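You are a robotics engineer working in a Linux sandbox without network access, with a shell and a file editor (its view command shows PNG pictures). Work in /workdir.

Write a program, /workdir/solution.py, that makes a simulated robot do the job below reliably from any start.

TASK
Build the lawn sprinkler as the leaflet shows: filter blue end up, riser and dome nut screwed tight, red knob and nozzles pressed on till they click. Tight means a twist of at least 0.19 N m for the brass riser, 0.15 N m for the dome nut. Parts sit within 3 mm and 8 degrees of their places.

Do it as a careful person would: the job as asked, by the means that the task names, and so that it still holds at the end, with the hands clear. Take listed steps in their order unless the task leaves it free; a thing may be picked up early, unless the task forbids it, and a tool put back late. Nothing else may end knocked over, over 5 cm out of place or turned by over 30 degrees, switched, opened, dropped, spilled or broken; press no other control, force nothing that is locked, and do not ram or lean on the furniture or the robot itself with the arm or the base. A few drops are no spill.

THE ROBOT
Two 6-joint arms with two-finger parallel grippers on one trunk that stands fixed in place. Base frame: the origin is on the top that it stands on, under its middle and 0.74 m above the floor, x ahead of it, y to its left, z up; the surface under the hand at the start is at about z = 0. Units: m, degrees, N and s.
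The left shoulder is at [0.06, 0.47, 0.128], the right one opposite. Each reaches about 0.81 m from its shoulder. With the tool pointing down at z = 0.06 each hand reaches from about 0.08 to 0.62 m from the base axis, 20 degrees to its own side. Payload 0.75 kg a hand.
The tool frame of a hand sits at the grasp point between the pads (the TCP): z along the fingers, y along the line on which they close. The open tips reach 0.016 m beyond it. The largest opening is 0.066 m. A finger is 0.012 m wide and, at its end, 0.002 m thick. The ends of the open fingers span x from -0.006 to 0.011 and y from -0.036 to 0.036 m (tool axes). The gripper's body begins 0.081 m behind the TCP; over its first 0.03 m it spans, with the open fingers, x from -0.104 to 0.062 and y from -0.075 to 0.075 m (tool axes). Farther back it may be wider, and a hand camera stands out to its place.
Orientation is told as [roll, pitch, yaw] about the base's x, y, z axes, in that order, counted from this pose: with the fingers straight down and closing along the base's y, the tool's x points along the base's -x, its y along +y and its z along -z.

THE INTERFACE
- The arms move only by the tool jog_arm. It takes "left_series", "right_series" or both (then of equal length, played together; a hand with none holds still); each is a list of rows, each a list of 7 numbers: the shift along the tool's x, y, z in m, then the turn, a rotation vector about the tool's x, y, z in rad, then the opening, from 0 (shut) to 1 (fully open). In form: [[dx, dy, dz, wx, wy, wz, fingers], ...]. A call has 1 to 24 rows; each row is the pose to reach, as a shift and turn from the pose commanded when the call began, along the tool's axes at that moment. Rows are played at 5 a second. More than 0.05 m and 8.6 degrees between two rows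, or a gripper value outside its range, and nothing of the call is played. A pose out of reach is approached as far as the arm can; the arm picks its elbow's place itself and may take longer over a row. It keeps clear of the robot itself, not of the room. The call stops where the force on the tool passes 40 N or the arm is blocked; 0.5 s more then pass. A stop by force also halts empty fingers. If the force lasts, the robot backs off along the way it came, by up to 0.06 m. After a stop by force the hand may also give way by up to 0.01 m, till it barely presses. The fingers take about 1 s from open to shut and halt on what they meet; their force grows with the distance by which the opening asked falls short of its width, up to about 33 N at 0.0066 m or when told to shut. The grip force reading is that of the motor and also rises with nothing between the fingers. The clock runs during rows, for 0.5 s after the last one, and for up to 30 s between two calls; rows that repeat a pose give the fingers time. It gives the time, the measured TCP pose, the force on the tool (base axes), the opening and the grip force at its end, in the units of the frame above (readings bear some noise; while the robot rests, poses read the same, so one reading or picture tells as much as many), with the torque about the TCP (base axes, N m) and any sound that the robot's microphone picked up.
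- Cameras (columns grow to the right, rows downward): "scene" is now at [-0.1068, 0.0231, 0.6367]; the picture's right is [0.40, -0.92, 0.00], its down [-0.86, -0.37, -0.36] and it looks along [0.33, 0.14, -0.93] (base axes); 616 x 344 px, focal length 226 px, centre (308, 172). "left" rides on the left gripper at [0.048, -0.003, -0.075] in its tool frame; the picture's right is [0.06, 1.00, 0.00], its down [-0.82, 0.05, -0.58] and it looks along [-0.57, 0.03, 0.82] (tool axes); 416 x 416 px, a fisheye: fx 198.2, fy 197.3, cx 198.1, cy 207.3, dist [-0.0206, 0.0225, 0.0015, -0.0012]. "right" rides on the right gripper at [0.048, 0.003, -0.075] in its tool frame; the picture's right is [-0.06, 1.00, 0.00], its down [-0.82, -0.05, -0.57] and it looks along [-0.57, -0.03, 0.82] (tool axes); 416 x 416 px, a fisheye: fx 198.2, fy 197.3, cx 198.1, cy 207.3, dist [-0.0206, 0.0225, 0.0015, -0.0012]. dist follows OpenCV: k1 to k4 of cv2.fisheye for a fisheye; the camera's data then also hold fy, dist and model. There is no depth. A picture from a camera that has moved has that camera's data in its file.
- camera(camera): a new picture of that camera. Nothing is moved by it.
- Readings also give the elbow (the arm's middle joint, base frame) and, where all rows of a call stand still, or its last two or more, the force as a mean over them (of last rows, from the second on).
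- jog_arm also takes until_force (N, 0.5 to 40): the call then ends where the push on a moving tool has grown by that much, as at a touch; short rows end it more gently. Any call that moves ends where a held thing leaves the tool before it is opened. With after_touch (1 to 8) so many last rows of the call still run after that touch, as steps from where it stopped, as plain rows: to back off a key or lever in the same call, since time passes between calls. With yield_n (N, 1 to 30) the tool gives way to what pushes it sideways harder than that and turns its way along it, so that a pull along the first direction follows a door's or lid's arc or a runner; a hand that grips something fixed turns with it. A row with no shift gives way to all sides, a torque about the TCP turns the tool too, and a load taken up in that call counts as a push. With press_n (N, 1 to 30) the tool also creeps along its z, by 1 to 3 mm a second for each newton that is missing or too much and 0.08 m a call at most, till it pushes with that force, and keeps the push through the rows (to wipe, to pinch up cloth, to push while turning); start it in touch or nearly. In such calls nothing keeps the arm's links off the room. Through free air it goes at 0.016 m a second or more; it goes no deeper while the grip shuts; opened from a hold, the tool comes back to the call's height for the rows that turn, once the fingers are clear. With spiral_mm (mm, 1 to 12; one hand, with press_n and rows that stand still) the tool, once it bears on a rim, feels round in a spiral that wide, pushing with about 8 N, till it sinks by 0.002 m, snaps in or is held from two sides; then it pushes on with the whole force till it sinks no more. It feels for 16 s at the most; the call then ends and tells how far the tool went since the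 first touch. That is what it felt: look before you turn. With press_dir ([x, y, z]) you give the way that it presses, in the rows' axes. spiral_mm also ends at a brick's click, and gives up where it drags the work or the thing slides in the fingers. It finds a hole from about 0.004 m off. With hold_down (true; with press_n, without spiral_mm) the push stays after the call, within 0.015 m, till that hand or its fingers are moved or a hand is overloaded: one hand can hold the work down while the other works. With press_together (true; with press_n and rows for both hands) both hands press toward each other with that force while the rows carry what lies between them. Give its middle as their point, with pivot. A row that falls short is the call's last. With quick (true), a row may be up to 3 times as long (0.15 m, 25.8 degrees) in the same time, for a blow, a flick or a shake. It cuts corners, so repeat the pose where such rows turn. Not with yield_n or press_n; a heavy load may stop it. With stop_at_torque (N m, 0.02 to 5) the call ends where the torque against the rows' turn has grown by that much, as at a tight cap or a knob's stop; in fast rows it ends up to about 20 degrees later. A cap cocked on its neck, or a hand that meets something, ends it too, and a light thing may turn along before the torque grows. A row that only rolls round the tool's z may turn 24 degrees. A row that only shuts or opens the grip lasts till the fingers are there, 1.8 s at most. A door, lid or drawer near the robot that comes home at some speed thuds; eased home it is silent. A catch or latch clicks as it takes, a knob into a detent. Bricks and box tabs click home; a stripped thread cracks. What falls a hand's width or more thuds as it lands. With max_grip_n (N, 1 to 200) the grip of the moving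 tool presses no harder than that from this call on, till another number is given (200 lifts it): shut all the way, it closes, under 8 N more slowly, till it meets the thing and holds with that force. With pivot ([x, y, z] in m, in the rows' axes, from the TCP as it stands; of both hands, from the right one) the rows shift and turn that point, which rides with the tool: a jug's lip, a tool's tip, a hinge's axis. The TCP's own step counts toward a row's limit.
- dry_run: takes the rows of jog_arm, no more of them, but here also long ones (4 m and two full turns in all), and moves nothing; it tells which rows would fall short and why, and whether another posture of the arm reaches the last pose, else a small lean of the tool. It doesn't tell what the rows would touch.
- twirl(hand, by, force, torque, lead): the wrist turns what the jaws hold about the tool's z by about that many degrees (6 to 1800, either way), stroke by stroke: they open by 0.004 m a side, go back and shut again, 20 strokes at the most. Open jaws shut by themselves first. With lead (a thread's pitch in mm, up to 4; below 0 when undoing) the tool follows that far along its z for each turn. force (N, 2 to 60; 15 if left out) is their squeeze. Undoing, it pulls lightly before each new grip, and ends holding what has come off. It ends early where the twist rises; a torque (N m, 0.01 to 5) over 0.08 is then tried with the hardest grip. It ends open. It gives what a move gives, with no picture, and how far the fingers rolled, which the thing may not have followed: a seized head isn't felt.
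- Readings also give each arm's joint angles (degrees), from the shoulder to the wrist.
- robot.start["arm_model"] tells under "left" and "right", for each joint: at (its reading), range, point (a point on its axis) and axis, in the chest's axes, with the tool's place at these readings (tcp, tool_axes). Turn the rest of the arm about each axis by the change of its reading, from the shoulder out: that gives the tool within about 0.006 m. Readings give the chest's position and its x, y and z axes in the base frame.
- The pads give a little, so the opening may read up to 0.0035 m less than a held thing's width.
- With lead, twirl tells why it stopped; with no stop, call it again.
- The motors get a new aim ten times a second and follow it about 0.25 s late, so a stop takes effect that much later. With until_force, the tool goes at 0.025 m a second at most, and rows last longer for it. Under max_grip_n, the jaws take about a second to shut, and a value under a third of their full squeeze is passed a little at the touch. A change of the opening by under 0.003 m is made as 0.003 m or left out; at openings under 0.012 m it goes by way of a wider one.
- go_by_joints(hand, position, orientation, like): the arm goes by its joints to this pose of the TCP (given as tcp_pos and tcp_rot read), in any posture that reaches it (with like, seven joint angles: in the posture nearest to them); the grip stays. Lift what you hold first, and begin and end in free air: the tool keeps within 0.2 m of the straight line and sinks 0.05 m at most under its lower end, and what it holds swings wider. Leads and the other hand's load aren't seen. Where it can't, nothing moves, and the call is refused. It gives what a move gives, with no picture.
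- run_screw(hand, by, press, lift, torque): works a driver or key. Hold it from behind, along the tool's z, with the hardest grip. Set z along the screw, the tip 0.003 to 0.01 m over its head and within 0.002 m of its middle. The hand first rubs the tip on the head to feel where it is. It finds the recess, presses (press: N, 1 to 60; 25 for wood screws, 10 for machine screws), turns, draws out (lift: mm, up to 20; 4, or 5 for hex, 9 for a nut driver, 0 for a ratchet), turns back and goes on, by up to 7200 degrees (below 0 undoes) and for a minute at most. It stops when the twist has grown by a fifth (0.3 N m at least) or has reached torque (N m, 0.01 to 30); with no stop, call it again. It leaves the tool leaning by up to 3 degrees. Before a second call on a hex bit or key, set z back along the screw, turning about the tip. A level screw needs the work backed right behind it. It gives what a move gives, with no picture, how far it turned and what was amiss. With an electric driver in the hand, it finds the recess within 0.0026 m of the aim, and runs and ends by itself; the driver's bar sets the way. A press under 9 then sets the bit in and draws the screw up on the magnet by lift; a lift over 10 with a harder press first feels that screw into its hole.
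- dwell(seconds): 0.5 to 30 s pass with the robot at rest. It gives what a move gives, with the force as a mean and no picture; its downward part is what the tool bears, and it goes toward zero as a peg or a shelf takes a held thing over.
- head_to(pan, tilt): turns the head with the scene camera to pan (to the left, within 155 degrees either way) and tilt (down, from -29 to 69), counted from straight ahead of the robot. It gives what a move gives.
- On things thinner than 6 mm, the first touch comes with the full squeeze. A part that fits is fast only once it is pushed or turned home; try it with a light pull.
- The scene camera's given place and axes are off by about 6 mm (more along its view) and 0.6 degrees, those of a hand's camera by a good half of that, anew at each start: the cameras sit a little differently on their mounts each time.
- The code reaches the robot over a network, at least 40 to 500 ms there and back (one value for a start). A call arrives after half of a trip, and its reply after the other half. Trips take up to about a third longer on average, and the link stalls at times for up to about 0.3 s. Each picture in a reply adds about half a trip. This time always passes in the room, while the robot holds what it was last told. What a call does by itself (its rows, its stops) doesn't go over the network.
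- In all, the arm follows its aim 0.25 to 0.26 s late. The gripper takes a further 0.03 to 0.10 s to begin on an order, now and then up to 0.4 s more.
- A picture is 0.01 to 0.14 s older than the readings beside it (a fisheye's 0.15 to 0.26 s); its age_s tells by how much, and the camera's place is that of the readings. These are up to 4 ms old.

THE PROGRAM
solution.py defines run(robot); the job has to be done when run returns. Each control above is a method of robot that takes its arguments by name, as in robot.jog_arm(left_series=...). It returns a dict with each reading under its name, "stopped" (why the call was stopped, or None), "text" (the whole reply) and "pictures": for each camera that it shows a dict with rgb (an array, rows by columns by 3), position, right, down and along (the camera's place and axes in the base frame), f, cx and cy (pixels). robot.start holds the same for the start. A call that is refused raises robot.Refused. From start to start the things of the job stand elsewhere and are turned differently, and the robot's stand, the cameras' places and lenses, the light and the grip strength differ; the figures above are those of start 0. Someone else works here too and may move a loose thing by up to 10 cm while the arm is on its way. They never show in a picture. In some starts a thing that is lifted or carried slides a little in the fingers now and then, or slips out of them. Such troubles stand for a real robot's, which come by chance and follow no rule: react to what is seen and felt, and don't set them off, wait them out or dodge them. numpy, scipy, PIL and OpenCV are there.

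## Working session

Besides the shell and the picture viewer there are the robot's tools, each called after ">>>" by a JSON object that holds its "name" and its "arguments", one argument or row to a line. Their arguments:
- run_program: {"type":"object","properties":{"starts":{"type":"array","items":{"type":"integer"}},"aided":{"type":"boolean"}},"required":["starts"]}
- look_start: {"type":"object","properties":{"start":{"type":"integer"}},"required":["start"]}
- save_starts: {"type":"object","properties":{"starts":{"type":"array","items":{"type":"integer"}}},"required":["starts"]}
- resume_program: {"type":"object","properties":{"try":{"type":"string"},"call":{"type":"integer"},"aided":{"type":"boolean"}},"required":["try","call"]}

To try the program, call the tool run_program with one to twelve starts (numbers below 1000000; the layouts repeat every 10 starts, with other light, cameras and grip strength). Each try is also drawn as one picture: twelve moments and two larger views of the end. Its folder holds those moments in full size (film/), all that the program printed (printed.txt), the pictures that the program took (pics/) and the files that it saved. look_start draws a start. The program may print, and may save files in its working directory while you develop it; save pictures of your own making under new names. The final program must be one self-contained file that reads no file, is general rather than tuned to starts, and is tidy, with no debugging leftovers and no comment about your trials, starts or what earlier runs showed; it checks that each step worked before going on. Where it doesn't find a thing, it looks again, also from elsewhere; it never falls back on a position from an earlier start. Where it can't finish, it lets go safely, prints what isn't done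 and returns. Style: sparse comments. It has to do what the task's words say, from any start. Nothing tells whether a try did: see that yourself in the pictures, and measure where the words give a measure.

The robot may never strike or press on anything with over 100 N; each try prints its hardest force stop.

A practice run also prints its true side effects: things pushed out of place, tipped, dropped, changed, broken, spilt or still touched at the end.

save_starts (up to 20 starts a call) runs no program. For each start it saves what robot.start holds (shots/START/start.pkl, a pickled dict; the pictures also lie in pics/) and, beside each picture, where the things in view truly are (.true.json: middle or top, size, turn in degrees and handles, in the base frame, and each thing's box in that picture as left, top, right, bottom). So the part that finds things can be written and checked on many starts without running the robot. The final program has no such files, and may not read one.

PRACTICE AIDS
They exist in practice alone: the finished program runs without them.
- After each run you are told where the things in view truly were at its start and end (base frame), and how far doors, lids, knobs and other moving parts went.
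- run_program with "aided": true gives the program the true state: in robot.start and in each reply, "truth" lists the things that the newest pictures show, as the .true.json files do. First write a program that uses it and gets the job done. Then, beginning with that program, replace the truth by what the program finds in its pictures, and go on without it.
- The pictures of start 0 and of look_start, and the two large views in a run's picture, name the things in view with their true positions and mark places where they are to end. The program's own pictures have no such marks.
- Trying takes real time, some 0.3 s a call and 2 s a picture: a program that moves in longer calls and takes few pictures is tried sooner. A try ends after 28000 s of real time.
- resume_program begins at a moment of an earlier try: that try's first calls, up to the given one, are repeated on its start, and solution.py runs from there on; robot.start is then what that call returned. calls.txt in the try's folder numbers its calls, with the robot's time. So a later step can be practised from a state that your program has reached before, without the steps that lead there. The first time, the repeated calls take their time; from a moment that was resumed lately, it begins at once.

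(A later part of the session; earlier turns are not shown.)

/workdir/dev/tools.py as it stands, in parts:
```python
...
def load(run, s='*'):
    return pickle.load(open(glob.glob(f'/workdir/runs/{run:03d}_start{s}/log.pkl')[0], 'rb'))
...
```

```bash
cd /workdir/dev; cat parts.py sight.py arm.py
```

```text
# ---------------------------------------------------------------- the things

class Stance:
    """A way of resting on the table, with points that show the thing and points beside it."""

    def __init__(self, solids, colours, pose, period, cell):
        self.pose, self.period, self.cell = pose, period, cell * MM
        extent = max(np.linalg.norm(apply(pose @ s.T, s.centre)[:2]) + s.reach for s in solids) + 0.015
        pitch = self.cell / 3
        line = np.arange(-extent, extent, pitch)
        grid = np.stack(np.meshgrid(line, line, [0.0]), -1).reshape(-1, 3)
        depth, colour, _ = cast([(solids, shifted(pose, -10 * Z))], unit(grid - 10 * Z))
        solid = np.isfinite(depth).reshape(len(line), -1)
        grid[:, 2] = np.where(solid.ravel(), 10 - depth, 0)
        grid[:, 2] = np.maximum(grid[:, 2] - 0.003, 0.7 * grid[:, 2])
        self.marks = []
        for c in colours:
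            own = (colour == c).reshape(solid.shape)
            core = cv2.distanceTransform(own.astype(np.uint8), cv2.DIST_L2, 3).ravel() * pitch
            inner = grid[core > min(0.002, 0.6 * core.max())]
            away = cv2.distanceTransform((~own).astype(np.uint8), cv2.DIST_L2, 3).ravel() * pitch
            outer = grid[(away > 1.3 * self.cell) & (away < 2.6 * self.cell)] * [1, 1, 0] + 0.7 * inner[:, 2].mean() * Z
            self.marks.append((c, scatter(inner, 36), scatter(outer, 36)))
        inner = self.marks[0][1]
        self.core = inner[np.argsort(np.linalg.norm(inner[:, :2], axis=1))[:4]]


def scatter(points, count):
    chosen, far = [0], np.full(len(points), np.inf)
    while len(chosen) < min(count, len(points)):
        far = np.minimum(far, np.linalg.norm(points[:, :2] - points[chosen[-1], :2], axis=1))
        chosen.append(far.argmax())
    return points[chosen]


def lying(radius, middle, droop=0.0):
    return frame(radius * MM * Z, turn(Y, 90 + droop)) @ frame(-middle * MM * Z)


class Kind:
    """A sort of thing. Its frame has z along its axis, from the lower end; sizes are in mm.

    `bulk` lists cylinders (x, y, z, radius, half height) that fill it; it is gripped `hold` up its axis."""

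    def __init__(self, name, solids, colours, rests, bulk, hold=0.0, width=0.0, cell=3.0):
        self.name, self.solids, self.colours, self.rests, self.cell = name, solids, colours, rests, cell
        self.bulk, self.hold, self.width = np.array(bulk, float) * MM, hold * MM, width * MM
        self.middle = Z * ((self.bulk[:, 2] + self.bulk[:, 4]).max() / 2)

    @cached_property
    def stances(self):
        return [Stance(self.solids, self.colours, pose, period, self.cell) for pose, period in self.rests]


def prism(radius, z0, z1, sides):
    return [radius * heading(360 * (k + 0.5) / sides) + z * Z for k in range(sides) for z in (z0, z1)]


def box(xs, ys, zs):
    return [(x, y, z) for x in xs for y in ys for z in zs]


UPRIGHT = (np.eye(4), 0)
STEM = np.array([62.3, 0, 0])
BARBS = [68 * heading(a) for a in (0, 120, 240)]

FOOT = Kind('foot', [
    Lathe([(0, 0, GREEN), (85, 0, GREEN), (85, 6.2, GREEN), (21, 24, GREEN), (21, 34, GREEN), (10.6, 34, GREEN),
           (10.6, 45.5, BRASS), (7.05, 45.5, DARK), (7.05, 20, DARK), (0, 20, DARK)]),
    Lathe([(10, 15, GREEN), (10, 95.6, ORANGE), (12.8, 95.6, ORANGE), (12.8, 104, ORANGE), (7.8, 104, ORANGE),
           (7.8, 127, ORANGE), (0, 127, ORANGE)], (0, 0, 16.8), X),
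    Lathe([(11, 10, GREEN), (11, 34.4, GREEN), (2.9, 34.4, BRASS), (2.9, 44, BRASS), (0, 44, BRASS)], STEM)],
    (GREEN, ORANGE), [(np.eye(4), 360)],
    [(0, 0, 4, 85, 4), (0, 0, 8, 76, 6), (0, 0, 10, 55, 10), (0, 0, 17, 34, 8), (0, 0, 30, 21, 4), (0, 0, 40, 11, 6),
     (62, 0, 28, 11, 6.5), (62, 0, 39, 3, 5)] + [(x, 0, 17, 13, 13) for x in (40, 80, 98, 116)], cell=7)
KNOB = Kind('red knob', [Lathe([(0, 0, RED), (15, 0, RED), (15, 14.5, RED), (13.6, 16, RED), (0, 16, RED)])],
            (RED,), [UPRIGHT, (lying(15, 8), 360)], [(0, 0, 8, 15, 8)], hold=7.5, width=30, cell=4)
FILTER = Kind('filter', [Lathe([(0, 0, GREY), (5, 0, GREY), (6.2, 3, GREY), (6.2, 24, BLUE), (6.4, 24, BLUE),
                                (6.4, 36, BLUE), (0, 36, BLUE)])],
              (BLUE,), [UPRIGHT, (lying(6.4, 30), 360)], [(0, 0, z, 6.4, 4.5) for z in (4.5, 13.5, 22.5, 31.5)], hold=31, width=13)
RISER = Kind('riser', [
    Block(prism(18.47, 0, 32, 6), BRASS),
    Lathe([(8.5, 31, BRASS), (8.5, 60, BRASS), (12, 60, BRASS), (12, 64, BRASS), (4.2, 64, BRASS),
           (4.2, 113, BRASS), (0, 113, BRASS)])],
    (BRASS,), [(lying(14.5, 45, 6), 360), (np.eye(4), 60)],
    [(0, 0, 8, 17, 8), (0, 0, 24, 17, 8), (0, 0, 39, 8.5, 7), (0, 0, 53, 8.5, 7), (0, 0, 62, 12, 2)]
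    + [(0, 0, z, 4.2, 5) for z in (69, 79, 89, 99, 108)],
    hold=44, width=17, cell=4)
BUSH = Kind('bush', [Lathe([(5.2, 0, WHITE), (12, 0, WHITE), (12, 8, WHITE), (5.2, 8, WOOD), (5.2, 0, WOOD)])],
            (WHITE,), [(frame(14 * MM * Z), 0), UPRIGHT, (lying(12, 4), 180)], [(0, 0, 4, 12, 4)], hold=4.8, width=24)
ROTOR = Kind('rotor', [Lathe([(0, 0, BRASS), (16, 0, BRASS), (16, 28, BRASS), (4.6, 28, DARK), (4.6, 1, DARK),
                              (0, 1, DARK)])]
             + [Lathe([(3.55, 10, BRASS), (3.55, 64, BRASS)], (0, 0, 5.8), b) for b in BARBS]
             + [Lathe([(0, 5, BRASS), (3.6, 5, BRASS), (3.6, 20, BRASS), (7.9, 20, BRASS), (7.9, 23.8, BRASS),
                       (3.05, 23.8, BRASS), (3.05, 31.6, BRASS), (0, 31.6, BRASS)], b) for b in BARBS],
             (BRASS,), [(np.eye(4), 120)],
             [(0, 0, 14, 16, 14)] + [(*(f * b[:2]), z, r, h) for b in BARBS for f, z, r, h in (
                 (0.35, 6, 6, 3.5), (0.55, 6, 6, 3.5), (0.75, 6, 6, 3.5), (1, 13, 8, 11), (1, 28, 3, 4))],
             hold=19, width=32, cell=4)
NUT = Kind('dome nut', [Lathe([(0, 0, BRASS), (14.2, 0, BRASS), (14.2, 11.7, BRASS), (11.2, 18, BRASS),
                               (7, 21.5, BRASS), (0, 23, BRASS)])],
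           (BRASS,), [UPRIGHT, (lying(14.2, 9), 360)], [(0, 0, 7, 14.2, 7), (0, 0, 18, 11, 5)], hold=6.5, width=28.4, cell=4)
NOZZLE = Kind('nozzle', [Lathe([(0, 0, ORANGE), (7.9, 0, ORANGE), (7.9, 15, ORANGE), (4.8, 21, ORANGE),
                                (0, 21, ORANGE)])],
              (ORANGE,), [(lying(8, 10), 360), UPRIGHT], [(0, 0, 5, 8, 5), (0, 0, 15.5, 8, 5.5)], hold=8.5, width=16)
POSTS = [np.array([x, 0, 14]) for x in (2, 51.5)]
BOARD = Kind('board', [Block(box((-75, 75), (-22, 22), (0, 6)), WOOD), Block(box((-75, -31), (-22, 22), (0, 20)), WOOD)]
             + [Lathe([(0, 0, WHITE), (12, 0, WHITE), (12, 8, WHITE), (0, 8, WHITE)], p) for p in POSTS],
             (WOOD, WHITE), [(np.eye(4), 360)],
             [(x, y, 3, 13, 3) for x in range(-20, 70, 21) for y in (-11, 11)]
             + [(x, y, 10, 13, 10) for x in (-64, -42) for y in (-11, 11)] + [(p[0], 0, 10, 9, 7) for p in POSTS], cell=4)

# The leaflet leans on a stand that faces its own x; the ellipses are its green drawings.
EASEL = np.array([[0.098, 0.0], [-0.058, 0.268], [-0.098, 0.0]])
EASEL_HALF = 0.211
DRAWINGS = np.array([[-159, 222, 38, 19], [-72, 201, 28, 13], [45, 200, 40, 13], [144, 201, 22, 11],
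                     [-57, 114, 20, 9], [-159, 27, 18, 9], [-34, 31, 28, 13], [114, 50, 30, 33]]) * MM
LEAFLET = [Block([(x / MM, y / MM, z / MM) for x, z in EASEL for y in (-EASEL_HALF, EASEL_HALF)], WHITE, False)]


def fingers(gap):
    h = gap / MM / 2
    blades = [[(x, s * (h + y), 16) for x in (-1.6, 8.2) for y in (0.2, 1.8)]
              + [(x, s * (h + y), -14) for x in (-12, 14.4) for y in (3.1, 15)] for s in (1, -1)]
    roots = [[(x, s * (h + y), -13.9) for x in (-12, 14.4) for y in (3.1, 15)]
             + [(x, s * (h + y), -55) for x in (-27, 28) for y in (5, 32)] for s in (1, -1)]
    return [Block(b, DARK) for b in blades] + [Block(b, DARK, False) for b in roots]


# ---------------------------------------------------------------- finding and measuring

def spread_out(points, spots):
    """Points of a thing for each of many (x, y, heading) places."""
    a = np.radians(spots[:, 2:])
    c, s = np.cos(a), np.sin(a)
    return np.stack([spots[:, :1] + c * points[:, 0] - s * points[:, 1],
                     spots[:, 1:2] + s * points[:, 0] + c * points[:, 1], points[:, 2] + 0 * a], -1)


def tint(views, points, colour, past_dark=True):
    """Mean score of a colour over each row of points, and the share of them that was in sight."""
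    total = seen = share = 0
    for view in views:
        P = apply(inv(view.pose), points)
        px = view.project(P)
        weight = view.inside(px) * (P[..., 2] > 0.01) * view.sample(view.free, px)
        score = view.sample(view.colour[..., colour], px)
        if past_dark:
            weight = weight * np.maximum(score, 1 - view.sample(view.colour[..., DARK], px))
        total, seen = total + (weight * score).sum(-1), seen + weight.sum(-1)
        share = np.maximum(share, weight.mean(-1))
    return total / np.maximum(seen, 1e-6), share


def likeness(views, marks, spots):
    total = 0
    for k, (colour, inner, outer) in enumerate(marks):
        inside, share = tint(views, spread_out(inner, spots), colour)
        outside = tint(views, spread_out(outer, spots), colour)[0]
        total = total + (inside - outside) * ramp(share, 0.15, 0.8) * (0.25 if k else 1)
    return total / (0.75 + 0.25 * len(marks))


def climb(score, spot, steps, rounds=4):
    moves = np.array(np.meshgrid(*[(0, -1, 1) if s else (0,) for s in steps])).reshape(3, -1).T * steps
    for _ in range(rounds):
        values = score(spot + moves)
        spot, moves = spot + moves[values.argmax()], moves * 0.62
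    return values.max(), spot


def place_of(spot):
    return frame([spot[0], spot[1], 0], turn(Z, spot[2]))


def scan(views, kind, centre, radius, allowed=None, count=4):
    """Likely poses of a kind of thing on the table around a point, as (score, pose), best first."""
    found = []
    for stance in kind.stances:
        line = np.arange(-radius, radius, stance.cell)
        spots = np.stack(np.meshgrid(centre[0] + line, centre[1] + line, [0.0]), -1).reshape(-1, 3)
        spots = spots[np.linalg.norm(spots[:, :2] - centre[:2], axis=1) <= radius]
        hint = tint(views, spread_out(stance.core, spots), stance.marks[0][0], False)[0]
        spots = spots[np.argsort(-hint)[:min(1500, (hint > 0.15).sum())]]
        if allowed and len(spots):
            spots = spots[allowed(spots * [1, 1, 0])]
        if not len(spots):
            continue
        step = 15 if kind.bulk[:, 3].max() + np.ptp(kind.bulk[:, :3]) > 0.05 else 30
        spots = np.vstack([spots + [0, 0, a] for a in np.arange(0, max(stance.period, 1), step)])
        score = partial(likeness, views, stance.marks)
        values = score(spots)
        for _ in range(count):
            k = values.argmax()
            if values[k] < 0.1:
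                break
            value, spot = climb(score, spots[k], np.array([stance.cell, stance.cell, step * bool(stance.period)]) / 2)
            found.append((value, place_of(spot) @ stance.pose))
            values[np.linalg.norm(spots[:, :2] - spots[k, :2], axis=1) < 0.015] = 0
    return sorted(found, key=lambda f: -f[0])


def find_leaflet(views):
    """Pose of the leaflet by its green drawings, or None."""
    a = np.radians(np.arange(0, 360, 45))

    def rings(grow, add):
        u = DRAWINGS[:, :1] + (DRAWINGS[:, 2:3] * grow + add) * np.cos(a)
        v = DRAWINGS[:, 1:2] + (DRAWINGS[:, 3:] * grow + add) * np.sin(a)
        return np.stack([0.095 - v * 0.5, u, v * 0.866], -1).reshape(-1, 3)

    inner, outer = rings(0.6, 0), rings(1, 0.012)
    score = partial(likeness, views, [(GREEN, inner, outer)])
    spots = []
    for view in views:
        _, _, stats, middles = cv2.connectedComponentsWithStats((view.colour[..., GREEN] > 0.5).astype(np.uint8))
        blobs = [k for k in np.argsort(-stats[:, 4])[1:16] if stats[k, 4] > 8]
        for ray in view.rays(middles[blobs]) @ view.pose[:3, :3].T:
            for mark in inner.reshape(-1, len(a), 3).mean(1)[[0, 2, 6, 7]]:
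                if ray[2] < -0.2:
                    p = view.pose[:3, 3] + ray * (mark[2] - view.pose[2, 3]) / ray[2]
                    spots += [(*(p - about('z', yaw) @ mark)[:2], yaw) for yaw in range(0, 360, 4)]
    if not spots:
        return None
    spots = np.array(spots)
    spots = spots[((views[0].pose[:2, 3] - spots[:, :2]) * heading(spots[:, 2])[:2].T).sum(1) > -0.35]
    value, spot = max((climb(score, s, np.array([0.008, 0.008, 2]), 6) for s in spots[np.argsort(-score(spots))[:8]]),
                      key=lambda f: f[0])
    return (value, place_of(spot)) if value > 0.1 else None


Fit = namedtuple('Fit', 'pose quality count information')


def fit(views, solids, pose, spread, axes=np.eye(3), pivot=(0, 0, 0), reaches=(6, 3, 2, 2)):
    """Moves a model till its outline lies on the pictures' edges.

    `spread` tells how far it may be off along and about `axes`, in mm and degrees."""
    centre = apply(pose, pivot)
    prior = 1 / np.maximum(np.r_[np.array(spread[:3]) * MM, np.radians(spread[3:])], 1e-6) ** 2
    x, now = np.zeros(6), pose
    for reach in reaches:
        J, offset, match = [], [], []
        for view in views:
            P, px, normal, colour = outline(view, [(solids, inv(view.pose) @ now)] + view.clutter, 0)
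            if len(P):
                o, m = find_edges(view, px, normal, colour, reach)
                g = np.stack([((view.project(P + 1e-5 * e) - px) * normal).sum(1) / 1e-5
                              for e in axes.T @ view.pose[:3, :3]], 1)
                lever = (apply(view.pose, P) - apply(now, pivot)) @ axes
                J.append(np.hstack([g, np.cross(lever, g)]))
                offset.append(o)
                match.append(m)
        if sum(map(len, J)) < 6:
            return Fit(pose, 0.0, 0, np.zeros((6, 6)))
        J, offset, match = np.vstack(J), np.concatenate(offset), np.concatenate(match)
        trust = ramp(match, 0.08, 0.4) * min(1, 40 * len(views) / len(J)) / 0.35 ** 2
        step = np.zeros(6)
        for k in range(8):
            weight = trust / (1 + ((J @ step - offset) / max(0.45, reach / (1.5 + k))) ** 2)
            H = J.T @ (J * weight[:, None])
            step = np.linalg.solve(H + np.diag(prior), J.T @ (weight * offset) - prior * x)
        x = x + step
        R = Rot.from_rotvec(axes @ x[3:]).as_matrix()
        now = frame(centre + axes @ x[:3] + R @ (pose[:3, 3] - centre), R @ pose[:3, :3])
    good = (match > 0.1) / (1 + ((J @ step - offset) / 1.0) ** 4)
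    return Fit(now, float(good.mean()), len(J), H)


# ---------------------------------------------------------------- moving an arm

JAW = 0.066
STIFFNESS = np.array([1.25, 4.4, 4.0, 0.5, 1.7, 0.18])  # N m for each degree that a joint trails


class Trouble(Exception):
    """Something went wrong that a new attempt may mend."""


class Link:
    """The robot, its latest readings and the clicks heard so far."""

    def __init__(self, robot):
        self.robot, self.reading, self.clicks = robot, robot.start, 0

    def call(self, name, **arguments):
        try:
            self.reading = getattr(self.robot, name)(**arguments)
        except self.robot.Refused as refusal:
            raise Trouble(f'{name} was refused: {refusal}') from None
        self.clicks += 'click' in self.reading['text']
        return self.reading

    def picture(self, camera):
        return View(self.robot.camera(camera=camera)['pictures'][camera])


class Arm:
    """Postures and poses are the true ones, but for `read`, `goal` and `aim`, which are the motors'."""

    def __init__(self, link, hand):
        side = 1 if hand == 'left' else -1
        self.link, self.hand = link, hand
        self.stated = Chain([0.06, 0.47 * side, 0.128], -side)
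        self.chain, self.offset = self.stated, np.zeros(6)
        self.mount = inv(self.stated.fk(self.read)) @ View(link.reading['pictures'][hand]).pose
        self.opening, self.load, self.grasp = 1.0, None, None
        self.aim = self.slack = None

    @property
    def read(self):
        """The joint readings, sharpened by those of the tool's pose."""
        q = read_joints(self.link.reading, self.hand)
        weight = np.repeat([15.0, 1.0], 3)
        J = self.stated.jacobian(q) * weight[:, None]
        miss = difference(read_pose(self.link.reading, self.hand), self.stated.fk(q)) * weight
        return q + np.degrees(np.linalg.solve(J.T @ J + np.eye(6), J.T @ miss))

    @property
    def q(self):
        return self.read + self.offset

    @property
    def pose(self):
        return self.chain.fk(self.q)

    @property
    def gap(self):
        return self.link.reading[self.hand + '_finger_gap']

    def lag(self, q):
        """How far each joint trails its aim for its weight, and how far either way for its friction."""
        points, axes, T = self.stated.joints(q)
        elbow, wrist, tip = ((np.cross(p - points, -Z) * axes).sum(1) for p in (points[2], points[4], T[:3, 3]))
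        sag = [0, -1.1 * elbow[1] - 1.3 * wrist[1] - 0.7 * tip[1], 0.05 - 1.9 * wrist[2] - 0.3 * tip[2],
               -2.7 * tip[3], -1.8 * tip[4], 0]
        drag = [0.22, 0.15 + 1.15 * abs(wrist[1]), 0.18 + 0.9 * abs(wrist[2]), 0.15, 0.1 + 1.1 * abs(tip[4]), 0.3]
        return np.array(sag), np.array(drag)

    def sync(self):
        """Makes the commanded pose known, at the start and after a stop."""
        self.slack = np.zeros(6)
        self.aim = self.read + self.lag(self.read)[0]
        T = self.stated.fk(self.aim)
        self.link.call('go_by_joints', hand=self.hand, position=T[:3, 3].tolist(),
                       orientation=Rot.from_matrix(T[:3, :3] @ DOWN).as_euler('xyz', degrees=True).tolist(),
                       like=np.insert(self.aim, 2, 0).tolist())

    def rows(self, aims):
        D = inv(self.stated.fk(self.aim)) @ self.stated.fk(aims)
        rows = np.column_stack([D[:, :3, 3], rotvec(D[:, :3, :3]), np.full(len(D), self.opening)])
        return {self.hand + '_series': rows.tolist()}

    def play(self, aims, **options):
        for k in range(0, len(aims), 24):
            part = np.array(aims[k:k + 24])
            reply = self.link.call('jog_arm', **self.rows(part), **options)
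            self.aim = part[-1]
            if reply['stopped'] or 'as far as the arm can' in reply['text']:
                self.sync()
                raise Trouble(f'the {self.hand} arm was held up: {reply["stopped"] or "out of reach"}')

    def drive(self, postures, push=np.zeros(3), rest=2):
        """Goes through postures, a row each; `push` is a force to exert at the end."""
        aims, last = [], self.read
        for goal in np.array(postures) - self.offset:
            sag, drag = self.lag(goal)
            self.slack = np.clip(self.slack + 4 * (goal - last), -drag, drag)
            aims.append(goal + sag + self.slack)
            last = goal
        aims[-1] = aims[-1] + self.chain.jacobian(postures[-1])[:3].T @ push / STIFFNESS
        self.play(aims + aims[-1:] * rest)

    def nudge(self, shift):
        """A small shift with no turn commanded, which the motors follow best."""
        before, drag = self.read, self.ease * self.lag(self.read)[1]
        gain = np.degrees(np.linalg.inv(self.stated.jacobian(self.aim))[:, :3])
        effect = np.radians(self.chain.jacobian(self.q)[:3])
        slack, step = np.clip(self.slack, -drag, drag), shift
        for _ in range(40):
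            moved = slack + gain @ step - np.clip(slack + gain @ step, -drag, drag)
            step = step + 0.7 * (shift - effect @ moved)
        aim = self.stated.ik(shifted(self.stated.fk(self.aim), step))
        if leeway(aim) < -3:
            raise Trouble(f'the {self.hand} arm cannot reach')
        change = aim - self.aim
        self.play([aim] * 2)
        self.slack = np.clip(slack + change - (self.kappa * (self.read - before) + (1 - self.kappa) * moved), -drag, drag)

    def follow(self, path, pace=0.04):
        """Follows a densely sampled path, by at most `pace` a row, easing in and out."""
        T = self.chain.fk(path)
        d = difference(T[1:], T[:-1])
        effort = np.maximum.reduce([np.linalg.norm(d[:, :3], axis=1) / pace, np.linalg.norm(d[:, 3:], axis=1) / 0.12,
                                    np.abs(np.diff(path, axis=0)).max(1) / 10])
        run = np.r_[0, np.cumsum(effort + 1e-9)]
        steps = np.cumsum(np.r_[0.6, np.ones(int(run[-1])), 0.4]) if run[-1] > 0.6 else np.ones(1)
        self.drive(np.column_stack([np.interp(steps / steps[-1] * run[-1], run, v) for v in path.T]))

    def line(self, start, end, count=12):
        d = difference(end, start) * np.linspace(0, 1, count)[:, None]
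        return self.chain.ik(frame(start[:3, 3] + d[:, :3], Rot.from_rotvec(d[:, 3:]).as_matrix() @ start[:3, :3]))

    def glide(self, pose, pace=0.012):
        path = self.line(self.pose, pose)
        if leeway(path).min() < -2.5:
            raise Trouble(f'the {self.hand} arm cannot reach')
        self.follow(path, pace)

    def settle(self, pose, tolerance=0.3 * MM):
        """Goes straight to a pose and corrects till the readings agree."""
        self.glide(pose)
        for _ in range(6):
            miss = difference(pose, self.pose)
            if np.linalg.norm(miss[:3]) < tolerance and np.linalg.norm(miss[3:]) < 0.008:
                break
            self.glide(pose if np.linalg.norm(miss[3:]) > 0.005 else frame(pose[:3, 3], self.pose[:3, :3]))

    def advance(self, pose, way, force, step=1.5 * MM):
        """Feels along `way` to a pose, pushing with up to `force`. Returns the distance still left."""
        def left():
            return (pose[:3, 3] - self.pose[:3, 3]) @ way

        push, clicks = 0.0, self.link.clicks
        while left() > 0.3 * MM and self.link.clicks == clicks:
            before = left()
            stride = min(before, step if push < 3 else 0.7 * MM)
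            q = self.chain.ik(shifted(pose, (stride - before) * way))
            if leeway(q) < -2.5:
                raise Trouble(f'the {self.hand} arm cannot reach')
            self.drive([q], push * way, rest=1)
            if before - left() < 0.3 * stride:
                if push >= force:
                    break
                push = min(force, push + max(2.0, force / 6))
        return left()

    def grip(self, gap, **options):
        self.opening = float(np.clip(gap / JAW, 0, 1))
        self.play([self.aim] * 2, **options)

    def look(self):
        """A picture from the hand, with the camera where it truly is."""
        view = self.link.picture(self.hand)
        view.pose = self.pose @ self.mount
        view.clutter = [(fingers(self.gap), inv(self.mount))]
        view.hide(fingers(self.gap), self.pose)
        return view
```

```bash
cd /workdir/dev; cat room.py gauge.py e8.py log0.py tools.py
```

```text
# ---------------------------------------------------------------- keeping clear

# Balls (x, y, z, radius) that fill a finger, the hand, the upper arm and the forearm.
FINGER = np.array([(-0.5, 1.5, 12.5, 3), (5.5, 1.5, 12.5, 3), (-2.5, 4, 4, 4), (7, 4, 4, 4), (-6, 8, -8, 6),
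                   (8, 8, -8, 6), (-10, 13, -25, 11), (11, 13, -25, 11), (-15, 17, -48, 17), (15, 17, -48, 17),
                   (-12, 14, -70, 16), (12, 14, -70, 16)]) * MM
HAND = np.array([(x, y, -95, 20) for x in (-14, 14) for y in (-58, -29, 0, 29, 58)]
                + [(48, 0, -81, 18), (-50, 0, -112, 25), (-82, 0, -108, 30), (0, 0, -128, 39), (0, 0, -165, 36),
                   (0, 0, -200, 39)]) * MM
UPPER = np.array([(0, 0, 80, 30), (0, 0, 130, 24), (0, 0, 170, 24), (0, 0, 210, 24), (5, 0, 250, 28),
                  (20, 0, 295, 38), (60, 0, 300, 38)]) * MM
FORE = np.array([(0, 0, z, r + 3) for z, r in ((45, 32), (90, 22), (130, 22), (170, 26), (210, 30), (255, 32))]) * MM
# Upright cylinders (x, y, radius, top): the mast's foot and the arms' bases.
BASES = np.array([(0, 0, 0.055, 0.05)] + [(x, y, r, top) for y in (-0.47, 0.47) for x, r, top in (
    (0.06, 0.113, 0.085), (0.06, 0.06, 0.17), (-0.06, 0.09, 0.055))])


class Thing:
    def __init__(self, kind, pose):
        self.kind, self.pose, self.loose = kind, pose, True

    @property
    def middle(self):
        return apply(self.pose, self.kind.middle)

    @property
    def upright(self):
        return self.pose[2, 2] > 0.9

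    def posts(self):
        """Upright cylinders that cover it."""
        bulk, c = self.kind.bulk, abs(self.pose[2, 2])
        p, s = apply(self.pose, bulk[:, :3]), np.sqrt(max(0.0, 1 - c * c))
        return np.column_stack([p[:, :2], np.hypot(bulk[:, 3], bulk[:, 4] * s), p[:, 2] + bulk[:, 4] * c + bulk[:, 3] * s])


def body(arm, Q, gap, loaded=True):
    """Centres of the arm's balls for each posture, and their radii; the upper arm's come last."""
    jaw = FINGER + [0, gap / 2, 0, 0]
    hand = [jaw, jaw * [1, -1, 1, 1], HAND]
    if loaded and arm.load:
        bulk = arm.load.kind.bulk
        hand.append(np.column_stack([apply(arm.grasp, bulk[:, :3]), np.hypot(bulk[:, 3], bulk[:, 4])]))
    points, R = arm.chain.links(np.atleast_2d(Q))
    groups = [(np.vstack(hand) + [0, 0, TOOL, 0], 5), (FORE, 2), (UPPER, 1)]
    return (np.concatenate([points[j][:, None] + b[:, :3] @ np.swapaxes(R[j], 1, 2) for b, j in groups], 1),
            np.concatenate([b[:, 3] for b, _ in groups]))


def corner(a, b):
    return np.hypot(np.maximum(a, 0), np.maximum(b, 0)) + np.minimum(np.maximum(a, b), 0)


def from_posts(P, posts):
    across = np.hypot(P[..., :1] - posts[:, 0], P[..., 1:2] - posts[:, 1]) - posts[:, 2]
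    return corner(across, P[..., 2:] - posts[:, 3]).min(-1)


def from_balls(P, centres, radii):
    return (np.linalg.norm(P[..., None, :] - centres, axis=-1) - radii).min(-1)


class Room:
    def __init__(self, arms):
        self.arms, self.things, self.leaflet = arms, [], None
        self.random = np.random.default_rng(0)

    def distance(self, P, without=()):
        """From points to the nearest thing on the table, the leaflet or the robot's stand."""
        posts = [t.posts() for t in self.things if t not in without and all(t is not a.load for a in self.arms)]
        d = np.minimum(from_posts(P, np.vstack(posts + [BASES])),
                       np.hypot(P[..., 0] + 0.28 * P[..., 2], P[..., 1]) - 0.03)
        return np.minimum(d, self.from_leaflet(P))

    def from_leaflet(self, P):
        if self.leaflet is None:
            return np.ones(P.shape[:-1])
        p = apply(inv(self.leaflet), P)
        faces = [(p[..., ::2] - a) @ unit([b[1] - a[1], a[0] - b[0]]) for a, b in zip(EASEL, EASEL[1:])]
        return corner(np.maximum.reduce(faces + [p[..., 2] - EASEL[1, 1]]), np.abs(p[..., 1]) - EASEL_HALF) - 0.006

    def clearance(self, arm, Q, gap=None, loaded=True, without=()):
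        """The least room that is left around the arm in each posture."""
        P, r = body(arm, Q, arm.opening * JAW if gap is None else gap, loaded)
        n = len(UPPER)
        d = np.hstack([np.minimum(self.distance(P[:, :-n], without), P[:, :-n, 2]), self.from_leaflet(P[:, -n:])])
        other = self.arms[arm is self.arms[0]]
        centres, radii = body(other, other.q, JAW)
        d = np.minimum(d, from_balls(P, centres[0], radii + 0.02))
        hand = slice(0, -n - len(FORE))
        d[:, hand] = np.minimum(d[:, hand], from_balls(P[:, hand], P[:, None, -n:], r[-n:] + 0.005))
        return (d - r).min(1)

    def route(self, arm, goal, margin=0.025):
        """A clear path to a posture, as low and as short as may be."""
        start = arm.q
        ends = self.clearance(arm, [start, goal], JAW)

        def raised(q, t):
            return q + t * np.r_[0, min(q[1], -15) - q[1], 65 - q[2], 0, 0, 0]

        def tried(corners, margin):
            path = np.vstack([np.linspace(a, b, int(np.abs(b - a).max() / 2.5) + 2)
                              for a, b in zip(corners, corners[1:])])
            tips = arm.chain.fk(path)[:, :3, 3]
            needed = np.minimum.reduce([np.full(len(path), margin)] + [
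                room - 0.003 + 0.15 * np.linalg.norm(tips - tip, axis=1) for room, tip in zip(ends, tips[[0, -1]])])
            for part in (slice(2, None, 5), slice(None)):
                if len(path[part]) and (self.clearance(arm, path[part], JAW) < needed[part]).any():
                    return None
            return path

        plans = [[start, goal]] + [[start, raised(start, t), raised(goal, t), goal] for t in (0.08, 0.16, 0.3, 0.5, 0.75, 1)]
        for k in range(400):
            noise = self.random.normal(size=(2, 6)) * [1, 1, 1, 2, 2, 3] * (2 + k / 15)
            plans.append([start] + [np.clip(raised(q, self.random.uniform()) + e, *LIMITS.T)
                                    for q, e in zip((start, goal), noise)] + [goal])
        for corners in plans:
            path = tried(corners, margin)
            if path is not None:
                return path
        raise Trouble(f'no clear way for the {arm.hand} arm')

    def go(self, arm, goal, margin=0.025):
        arm.follow(self.route(arm, goal, margin))

    def park(self, arm):
        """Lifts an arm out of the other's way and out of the scene camera's view."""
        postures = np.array([[waist, -25, 75, 0, 100, 0] for waist in (-25, -45, 0)], float)
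        goal = postures[np.argmax(np.minimum(self.clearance(arm, postures), 0.05))]
        if np.abs(arm.q - goal).max() > 8:
            self.go(arm, goal)


# ---------------------------------------------------------------- calibration

class Gauge:
    """Learns an arm's joint offsets, its camera's mount and its base's place from pictures of the foot."""

    PRIOR = np.r_[1, 1, 1, 3.5, 2, 2, [0.006] * 3, [0.007] * 3, 0.004, 0.004, 0.001, 0.1, 0.1, 30]
    FLOOR = np.diag(np.repeat([0.2 * MM, 0.0015], 3) ** 2)

    def __init__(self, arm, foot):
        self.arm, self.foot, self.nominal = arm, foot, arm.mount
        self.x, self.covariance = np.zeros(18), np.diag(self.PRIOR ** 2)
        self.origin, self.feet, self.tips = foot.pose, [], []

    def model(self, x):
        return (Chain(self.arm.stated.shoulder + x[12:15], self.arm.stated.sense), self.nominal @ twist(x[6:12]),
                self.origin @ place_of(x[15:]))

    def predict(self, x, readings):
        chain, mount, foot = self.model(x)
        return inv(chain.fk(readings + x[:6]) @ mount) @ foot

    def sighting(self, view, found):
        covariance = np.linalg.inv(found.information + np.eye(6)) + self.FLOOR
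        return inv(view.pose) @ found.pose, np.linalg.cholesky(np.linalg.inv(covariance)).T

    def add(self, view):
        """Takes in one picture. Tells whether it showed the foot."""
        arm, axes = self.arm, view.pose[:3, :3]
        bare = copy(view)
        bare.clutter = []
        found = fit([bare], fingers(arm.gap), arm.pose, (6, 6, 6, 1, 1, 1), axes,
                    reaches=(5, 3, 2) if self.tips else (24, 14, 8, 4, 2, 2))
        if found.quality > 0.5:
            self.tips.append(self.sighting(view, found))
        found = sight_foot(view, self.foot.pose, axes)
        if found:
            if len(self.feet) > 2 and np.linalg.norm(found.pose[:2, 3] - self.foot.pose[:2, 3]) > 0.02:
                self.feet = []
            self.feet.append((arm.read, *self.sighting(view, found)))
        self.solve()
        return bool(found)

    def solve(self):
        def residuals(u):
            x, out = u * self.PRIOR, [u]
            if self.feet:
                readings, seen, weight = map(np.array, zip(*self.feet))
                out.append((weight @ difference(self.predict(x, readings), seen)[..., None]).ravel())
            if self.tips:
                seen, weight = map(np.array, zip(*self.tips))
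                out.append((weight @ difference(inv(self.model(x)[1]), seen)[..., None]).ravel())
            return np.concatenate(out)

        solution = least_squares(residuals, self.x / self.PRIOR, loss='soft_l1', f_scale=2.0)
        self.x, self.misfit = solution.x * self.PRIOR, np.sqrt(np.mean(solution.fun ** 2))
        self.covariance = np.linalg.inv(solution.jac.T @ solution.jac) * np.outer(self.PRIOR, self.PRIOR)
        self.arm.chain, self.arm.mount, self.foot.pose = self.model(self.x)
        self.arm.offset = self.x[:6]

    def next_view(self, room):
        """The clear posture whose picture will tell the most."""
        arm, n, rng = self.arm, 3000, room.random
        R = (Rot.from_rotvec(heading(rng.uniform(0, 360, n)).T * rng.uniform(0, 1.0, (n, 1))).as_matrix()
             @ about('z', rng.uniform(0, 360, n)) @ DOWN)
        ahead = unit(rng.normal([-0.1, 0, 1], [0.12, 0.15, 0], (n, 3))) * rng.uniform(0.16, 0.34, (n, 1))
        Q = arm.chain.ik(frame(self.foot.middle - (R @ (arm.mount[:3, 3] + ahead)[..., None])[..., 0], R))
        Q = Q[(leeway(Q) > 4) & (np.abs(Q[:, 3]) < 80)][:300]
        if len(Q):
            Q = Q[(room.clearance(arm, Q, JAW) > (0.03 if len(self.feet) > 1 else 0.06))
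                  & (body(arm, Q, JAW)[0][..., 2].min(1) > (0.075 if len(self.feet) > 1 else 0.11))]
        if not len(Q):
            raise Trouble(f'the {arm.hand} hand has no view of the foot')
        readings, steps = Q - arm.offset, self.PRIOR * 1e-4
        seen = self.predict(self.x, readings)
        J = np.stack([difference(self.predict(self.x + d, readings), seen) for d in np.diag(steps)], -1) / steps
        J /= (np.linalg.norm(seen[:, :3, 3], axis=1)[:, None] * np.repeat([0.002, 0.015], 3))[..., None]
        gain = np.linalg.slogdet(np.eye(6) + J @ self.covariance @ np.swapaxes(J, 1, 2))[1]
        return Q[np.argmax(gain - np.abs(Q - arm.q).max(1) / 300)]

    def agree(self, other):
        """Turns and shifts this arm's world so that the foot stands where the other arm saw it."""
        change = other @ inv(self.foot.pose)
        if np.linalg.norm(other[:2, 3] - self.foot.pose[:2, 3]) < 0.025 and abs(bearing(change[:3, 0])) < 4:
            self.arm.chain = Chain(apply(change, self.arm.chain.shoulder), self.arm.chain.sense)
            self.arm.offset = self.arm.offset + np.eye(6)[0] * bearing(change[:3, 0]) * self.arm.chain.sense
            self.foot.pose = other


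def sight_foot(view, near, axes):
    """The foot's free pose in one picture, from a rough guess."""
    for _, pose in scan([view], FOOT, near[:3, 3], 0.14, count=2):
        found = fit([view], FOOT.solids, pose, (25, 25, 25, 6, 6, 8), axes, reaches=(12, 8, 5, 3, 2, 2))
        if found.quality > 0.55 and found.count > 60:
            return found
    return None
def main(robot):
    link = Link(robot)
    arms = [Arm(link, h) for h in ('left', 'right')]
    room = Room(arms)
    views = [View(robot.start['pictures']['scene'])]
    for pan in (-60, 60):
        link.call('head_to', pan=pan, tilt=68)
        views.append(link.picture('scene'))
    c = sorted([f for v in views for f in scan([v], FOOT, np.array([0.3, 0]), 0.45, count=2)], key=lambda f: -f[0])
    foot = Thing(FOOT, c[0][1]); room.things.append(foot)
    for v in views: v.hide(FOOT.solids, foot.pose)
    L = find_leaflet(views)
    print('foot', c[0][0], foot.pose[:2, 3], 'leaflet', L and (L[0], L[1][:2, 3]))
    if L and L[0] > 0.25: room.leaflet = L[1]
    for a in arms: a.sync()
    for a in arms:
        room.go(a, np.array([a.q[0], -10, 68, 0, 105, a.q[5]]))
        room.park(a)
    for pan, tilt in ((0, 68), (-100, 62), (100, 62), (155, 68)):
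        link.call('head_to', pan=pan, tilt=tilt)
        robot.note(tag='scene')
        link.picture('scene')
    first = None
    for a in sorted(arms, key=lambda a: np.linalg.norm(a.chain.shoulder - foot.middle)):
        g = Gauge(a, foot)
        for waist in (10, 65):
            room.go(a, np.array([waist, -8, 72, 0, 80, 160.]))
            robot.note(tag='high', hand=a.hand, read=a.read)
            t = time.time(); ok = g.add(a.look()); print(a.hand, 'high', ok, g.x[:6], g.x[6:9] / MM, round(g.misfit, 2), len(g.tips), round(time.time() - t, 1))
        for k in range(8):
            q = g.next_view(room)
            a.opening = (1, 0.6)[k % 2]
            room.go(a, q)
            robot.note(tag='low', hand=a.hand, read=a.read)
            ok = g.add(a.look()); print(a.hand, q.round(0), ok, g.x[:6], g.x[6:9] / MM, round(g.misfit, 2), len(g.tips))
        print(g.x[9:12] * 57.3, g.x[12:15] / MM, foot.pose[:2, 3], bearing(foot.pose[:3, 0]))
        if first is None: first = foot.pose
        else: g.agree(first)
        robot.note(tag='cal', hand=a.hand, offset=a.offset, mount=a.mount, shoulder=a.chain.shoulder, foot=foot.pose)
        a.opening = 1
        for k in range(4):
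            T = shifted(a.pose, np.array([(0, 0, 0.01), (0.004, 0.002, 0), (0, 0, -0.005), (0, -0.003, -0.001)][k])); n = len(robot.log)
            try: a.settle(T)
            except Trouble as e: print(e)
            d = difference(T, a.pose); print('settle', len(robot.log) - n, d[:3] / MM, np.degrees(d[3:]))
        print(a.bias)
        room.park(a)
import pickle, time
class Log:
    def __init__(s, robot):
        s._r = robot; s.start = robot.start; s.Refused = robot.Refused; s.log = [('start', {}, robot.start)]
    def __getattr__(s, n):
        f = getattr(s._r, n)
        def g(**kw):
            r = f(**kw); s.log.append((n, kw, r)); return r
        return g
    def note(s, **kw): s.log.append(('note', kw, {}))
    def save(s): pickle.dump(s.log, open('log.pkl', 'wb'))
def run(robot):
    np.set_printoptions(precision=2, suppress=True, linewidth=180)
    robot = Log(robot)
    try: main(robot)
    finally: robot.save()
import numpy as np, cv2, pickle, glob, json
from scipy.spatial.transform import Rotation as Rot
from scipy.optimize import least_squares
def load(run, s='*'):
    return pickle.load(open(glob.glob(f'/workdir/runs/{run:03d}_start{s}/log.pkl')[0], 'rb'))
def grid(ims, n, path='/tmp/a.png'):
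    ims = list(ims)
    h = max(i.shape[0] for i in ims); w = max(i.shape[1] for i in ims)
    ims = [cv2.copyMakeBorder(i, 0, h - i.shape[0], 0, w - i.shape[1], cv2.BORDER_CONSTANT) for i in ims]
    while len(ims) % n: ims.append(ims[0] * 0)
    g = np.vstack([np.hstack(ims[i:i + n]) for i in range(0, len(ims), n)])
    cv2.imwrite(path, g[:, :, ::-1])
def up(im, k): return cv2.resize(np.ascontiguousarray(im), None, fx=k, fy=k, interpolation=cv2.INTER_CUBIC)
from core import *
def draw(view, items, k=4, box=None, idx=None, reach=None, flip=True, all_edges=False):
    im = up(view.rgb.astype(np.uint8), k)
    for i in (range(len(items)) if idx is None else idx):
        if not any(s.traced for s in items[i][0]): continue
        P, px, nrm, col = outline(view, items, i)
        for q in px: cv2.circle(im, tuple(np.round(((q + 0.5) * k - 0.5) * 16).astype(int)), 14, (255, 0, 255), -1, cv2.LINE_AA, 4)
        if reach and len(px):
            off, w = find_edges(view, px, nrm, col, reach)
            for q, ww in zip(px + off[:, None] * nrm, w):
                if ww > 0.15: cv2.circle(im, tuple(np.round(((q + 0.5) * k - 0.5) * 16).astype(int)), 10, (0, 255, 255), -1, cv2.LINE_AA, 4)
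    if box: im = im[box[1] * k:box[3] * k, box[0] * k:box[2] * k]
    return im[::-1, ::-1] if flip else im
def devfit(views, make, x0, reaches=(12, 8, 5, 3, 2, 2), prior=None, scale=None, verbose=False):
    """make(x) -> for each view a list of items. Geometry may depend on x: residual = distance of edge points to new outline."""
    from scipy.spatial import cKDTree
    x = np.array(x0, float)
    for reach in reaches:
        obs = []
        for v, items in zip(views, make(x)):
            for i in range(len(items)):
                if not any(s.traced for s in items[i][0]): continue
                P, px, nrm, col = outline(v, items, i)
                if len(px) == 0: continue
                off, w = find_edges(v, px, nrm, col, reach)
                ok = w > 0.15
                obs.append((views.index(v), i, px[ok], nrm[ok], off[ok], w[ok], P[ok], items[i]))
        def raw(v, item):
            solids, T = item; P = []; D = []
            for s in solids:
                if s.traced:
                    A = T @ s.T; p, d = s.contour(inv(A)[:3, 3], 2.0 * np.linalg.norm(apply(A, s.centre)) / v.f[0]); P.append(apply(A, p)); D.append(d @ A[:3, :3].T)
            return np.vstack(P), np.vstack(D)
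        def res(y):
            M = make(y); out = []
            for vi, i, px, nrm, off, w, P0, _ in obs:
                P, D = raw(views[vi], M[vi][i])
                j = cKDTree(P).query(P0)[1]
                Q = P[j] + D[j] * ((P0 - P[j]) * D[j]).sum(1, keepdims=True)
                out.append(((views[vi].project(Q) - px) * nrm).sum(1) - off)
            return np.concatenate(out)
        r0 = res(x); W = np.concatenate([o[5] for o in obs])
        J = np.column_stack([np.clip((res(x + np.eye(len(x))[k] * 0.02) - r0) / 0.02, -8, 8) for k in range(len(x))])
        dx = np.zeros(len(x)); pw = np.full(len(x), 1e-3) if prior is None else 1 / np.array(prior, float) ** 2
        for it in range(8):
            r = r0 + J @ dx; c = max(0.35, reach / (2 + 2 * it))
            w = W / (1 + (r / c) ** 2)
            H = J.T @ (J * w[:, None]) / 0.5 + np.diag(pw)
            dx = -np.linalg.solve(H, J.T @ (w * r0) / 0.5 + pw * (x - x0))
        x = x + dx
        if verbose: print(reach, len(r), np.median(np.abs(r)).round(3))
    return x, np.sqrt(np.diag(np.linalg.inv(H))), np.median(np.abs(r))
def mt(x): return frame(np.array(x[:3]) * MM, Rot.from_rotvec(np.radians(x[3:6])).as_matrix())
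np.set_printoptions(precision=2, suppress=True, linewidth=180)
for _f in ('kin','parts','sight','arm','room','gauge'): exec(open(f'/workdir/dev/{_f}.py').read())
CH = {'left': Chain([0.06, 0.47, 0.128], -1), 'right': Chain([0.06, -0.47, 0.128], 1)}
PAL = np.array([[0,0,0],[0,255,0],[255,255,0],[255,0,0],[255,130,0],[0,80,255],[255,255,255],[150,60,160],[30,30,70],[0,0,0]], float)
def classes(v): return (v.colour @ PAL).clip(0, 255).astype(np.uint8)
def start(s): return pickle.load(open(f'/workdir/shots/{s}/start.pkl', 'rb'))
def plot(series, w=420, h=300, title=''):
    im = np.full((h, w, 3), 255, np.uint8); allv = np.concatenate([np.asarray(s) for s in series]); lo, hi = allv.min() - 1e-3, allv.max() + 1e-3
    for s, c in zip(series, [(200, 0, 0), (0, 0, 220), (0, 150, 0), (150, 0, 150), (0, 0, 0), (200, 150, 0)]):
        P = np.column_stack([10 + np.arange(len(s)) * (w - 20) / (len(s) - 1), h - 10 - (np.asarray(s) - lo) / (hi - lo) * (h - 35)]).astype(np.int32)
        cv2.polylines(im, [P], False, c, 1, cv2.LINE_AA)
        for p in P: cv2.circle(im, tuple(map(int, p)), 2, c, -1)
    cv2.putText(im, f'{title} range {hi - lo:.2f}', (5, 15), 0, 0.5, (0, 0, 0)); return im
```

```bash
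cd /workdir; ls runs shots/0 shots/0/pics; cat shots/0/pics/*scene.true.json | head -c 3500; cat runs/016*/printed.txt | tail -5; cat dev/e9.py
```

```text
runs:
003_start16
004_start16
005_start16
007_start17
008_start17
009_start16
010_start16
011_start10
012_start10
013_start10
014_start10
014_start16
015_start10
015_start16
016_start10
016_start14
016_start17

shots/0:
pics
start.pkl

shots/0/pics:
000_left.json
000_left.png
000_left.true.json
000_right.json
000_right.png
000_right.true.json
000_scene.json
000_scene.png
000_scene.true.json
{"time_s": 0.0, "things": [{"name": "sprinkler foot", "centre": [0.157, 0.073, 0.023], "size": [0.212, 0.17, 0.046], "yaw": -90.0, "tilt": 0, "foot_top_z": [0.0, 0.046], "box": [293, 139, 363, 191]}, {"name": "water filter", "centre": [0.09, -0.241, 0.018], "size": [0.013, 0.013, 0.036], "yaw": -89.0, "tilt": 0, "foot_top_z": [0.0, 0.036], "box": [423, 225, 435, 232]}, {"name": "nylon bush", "centre": [0.354, -0.164, 0.018], "size": [0.024, 0.024, 0.008], "yaw": 108.0, "tilt": 0, "foot_top_z": [0.014, 0.022], "box": [418, 135, 427, 143]}, {"name": "nylon bush", "centre": [0.339, -0.117, 0.018], "size": [0.024, 0.024, 0.008], "yaw": 108.0, "tilt": 0, "foot_top_z": [0.014, 0.022], "box": [401, 134, 410, 142]}, {"name": "sprinkler rotor", "centre": [0.313, 0.336, 0.016], "size": [0.134, 0.118, 0.032], "yaw": -76.0, "tilt": 0, "foot_top_z": [0.0, 0.032], "box": [247, 82, 288, 115]}, {"name": "brass riser", "centre": [0.03, -0.11, 0.013], "size": [0.032, 0.037, 0.113], "yaw": -17.0, "tilt": 96, "foot_top_z": [-0.008, 0.035], "box": [356, 214, 386, 252]}, {"name": "spray nozzle", "centre": [0.278, 0.195, 0.008], "size": [0.016, 0.016, 0.021], "yaw": -6.0, "tilt": 90, "foot_top_z": [0.0, 0.016], "box": [303, 117, 310, 125]}, {"name": "spray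 nozzle", "centre": [0.196, 0.524, 0.008], "size": [0.016, 0.016, 0.021], "yaw": 153.0, "tilt": 90, "foot_top_z": [0.0, 0.016], "box": [201, 105, 209, 111]}, {"name": "spray nozzle", "centre": [0.201, 0.211, 0.008], "size": [0.016, 0.016, 0.021], "yaw": 16.0, "tilt": 90, "foot_top_z": [0.0, 0.016], "box": [289, 134, 294, 142]}, {"name": "dome nut", "centre": [0.346, 0.085, 0.012], "size": [0.028, 0.028, 0.023], "yaw": -105.0, "tilt": 0, "foot_top_z": [0.0, 0.023], "box": [340, 111, 350, 121]}, {"name": "flow knob", "centre": [0.216, -0.259, 0.008], "size": [0.03, 0.03, 0.016], "yaw": -132.0, "tilt": 0, "foot_top_z": [0.0, 0.016], "box": [436, 185, 449, 197]}, {"name": "parts board", "centre": [0.338, -0.115, 0.01], "size": [0.15, 0.044, 0.02], "yaw": 108.0, "tilt": 0, "foot_top_z": [0.0, 0.02], "box": [379, 130, 428, 148]}]}1 [1.5 0.4 0.1 0.6 0.7 0.7 0.2 0.9 0.2 0.8] -5.5 [-0.  -0.4  0. ]
0.5 [0.9 0.5 0.5 0.4 0.4 0.7 0.8 0.8 0.8 0.8] -4.4 [-0.1 -0.2 -0.2]
0 [1.1 0.8 0.5 0.7 0.3 0.3 0.5 0.5 0.5 0.8] -0.4 [-0.4 -0.5  0.2]
1 [1.6 0.7 0.2 0.4 0.5 1.  0.4 0.3 0.6 0.6] 0.0 [-0.4 -0.6  0.1]
0.5 [0.6 0.5 0.7 0.6 0.3 0.1 0.4 0.4 0.6 0.8] -3.5 [0.3 0.4 0.1]
def main(robot):
    link = Link(robot)
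    arms = [Arm(link, h) for h in ('left', 'right')]
    room = Room(arms)
    for a in arms: a.sync()
    for a in arms:
        room.go(a, np.array([a.q[0], -10, 68, 0, 105, a.q[5]]))
        room.park(a)
    a = arms[0]
    targets = [((0.35, 0.15, 0.13), -20, 0), ((0.2, 0.2, 0.10), 60, 20), ((0.42, 0.1, 0.15), -60, 40), ((0.3, 0.22, 0.14), 150, -30), ((0.47, 0.12, 0.1), -100, 0)]
    for p, az, pitch in targets:
        T = frame(p, grip_axes(az, pitch))
        if leeway(a.chain.ik(T)) < 3: print('skip', p); continue
        for a.kappa, a.ease, g in ((0, 0.8, 1), (1, 0.8, 1), (0.5, 0.8, 0.7)):
            room.go(a, a.chain.ik(shifted(T, [0.02, 0.01, 0.04])))
            a.glide(shifted(T, 0.022 * Z)); a.glide(shifted(T, 0.012 * Z))
            E = [difference(a.pose, T)]
            for dz in (2.5, 2.5, 2, 1.5, 1, 1, 1, 1, 1):
                e = T[:3, 3] - a.pose[:3, 3]
                a.nudge(np.r_[g * e[:2], -dz * MM]); E.append(difference(a.pose, T))
            E = np.array(E)
            robot.note(k=a.kappa, E=E)
            print(a.kappa, (np.linalg.norm(E[:, :2], axis=1) / MM).round(1), round(E[-1, 2] / MM, 1), np.degrees(E[-1, 3:]).round(1))
```

View /workdir/start0/pics/000_scene.png

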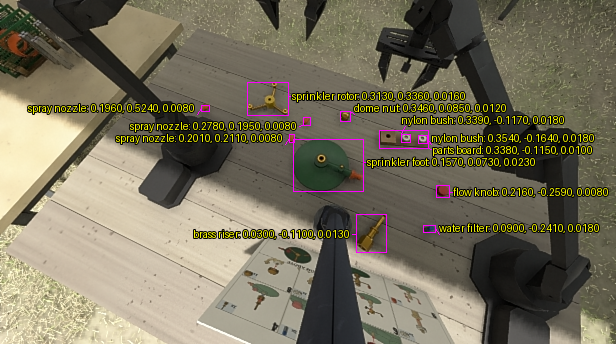

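```bash
cd /workdir/dev; cat > /tmp/lay.py <<'E'
from tools import *
L = {}
for d in sorted(glob.glob('/workdir/shots/*')):
    s = int(d.split('/')[-1])
    for f in glob.glob(d + '/pics/*.true.json'):
        for t in json.load(open(f))['things']:
            key = (t['name'], round(t['centre'][0], 2), round(t['centre'][1], 2))
            lst = L.setdefault(s % 10, [])
            if not any(u['name'] == t['name'] and np.linalg.norm(np.subtract(u['centre'], t['centre'])) < 0.012 for u in lst): lst.append(t)
pickle.dump(L, open('/workdir/dev/layouts.pkl', 'wb'))
ab = {'sprinkler foot': 'foot', 'water filter': 'fil', 'nylon bush': 'bush', 'sprinkler rotor': 'rot', 'brass riser': 'ris', 'spray nozzle': 'noz', 'dome nut': 'nut', 'flow knob': 'knob', 'parts board': 'brd'}
for k in sorted(L):
    print(k, ' '.join(f"{ab.get(t['name'], t['name'])}({t['centre'][0]*100:.0f},{t['centre'][1]*100:.0f},{t['yaw']:.0f}{'/' + str(t['tilt']) if t['tilt'] else ''})" for t in sorted(L[k], key=lambda t: t['name'])))
E
PYTHONPATH=. python3 /tmp/lay.py
```

```text
Traceback (most recent call last):
  File "/tmp/lay.py", line 1, in <module>
    from tools import *
  File "/workdir/dev/tools.py", line 1, in <module>
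    import numpy as np, cv2, pickle, glob, json
ModuleNotFoundError: No module named 'cv2'
```

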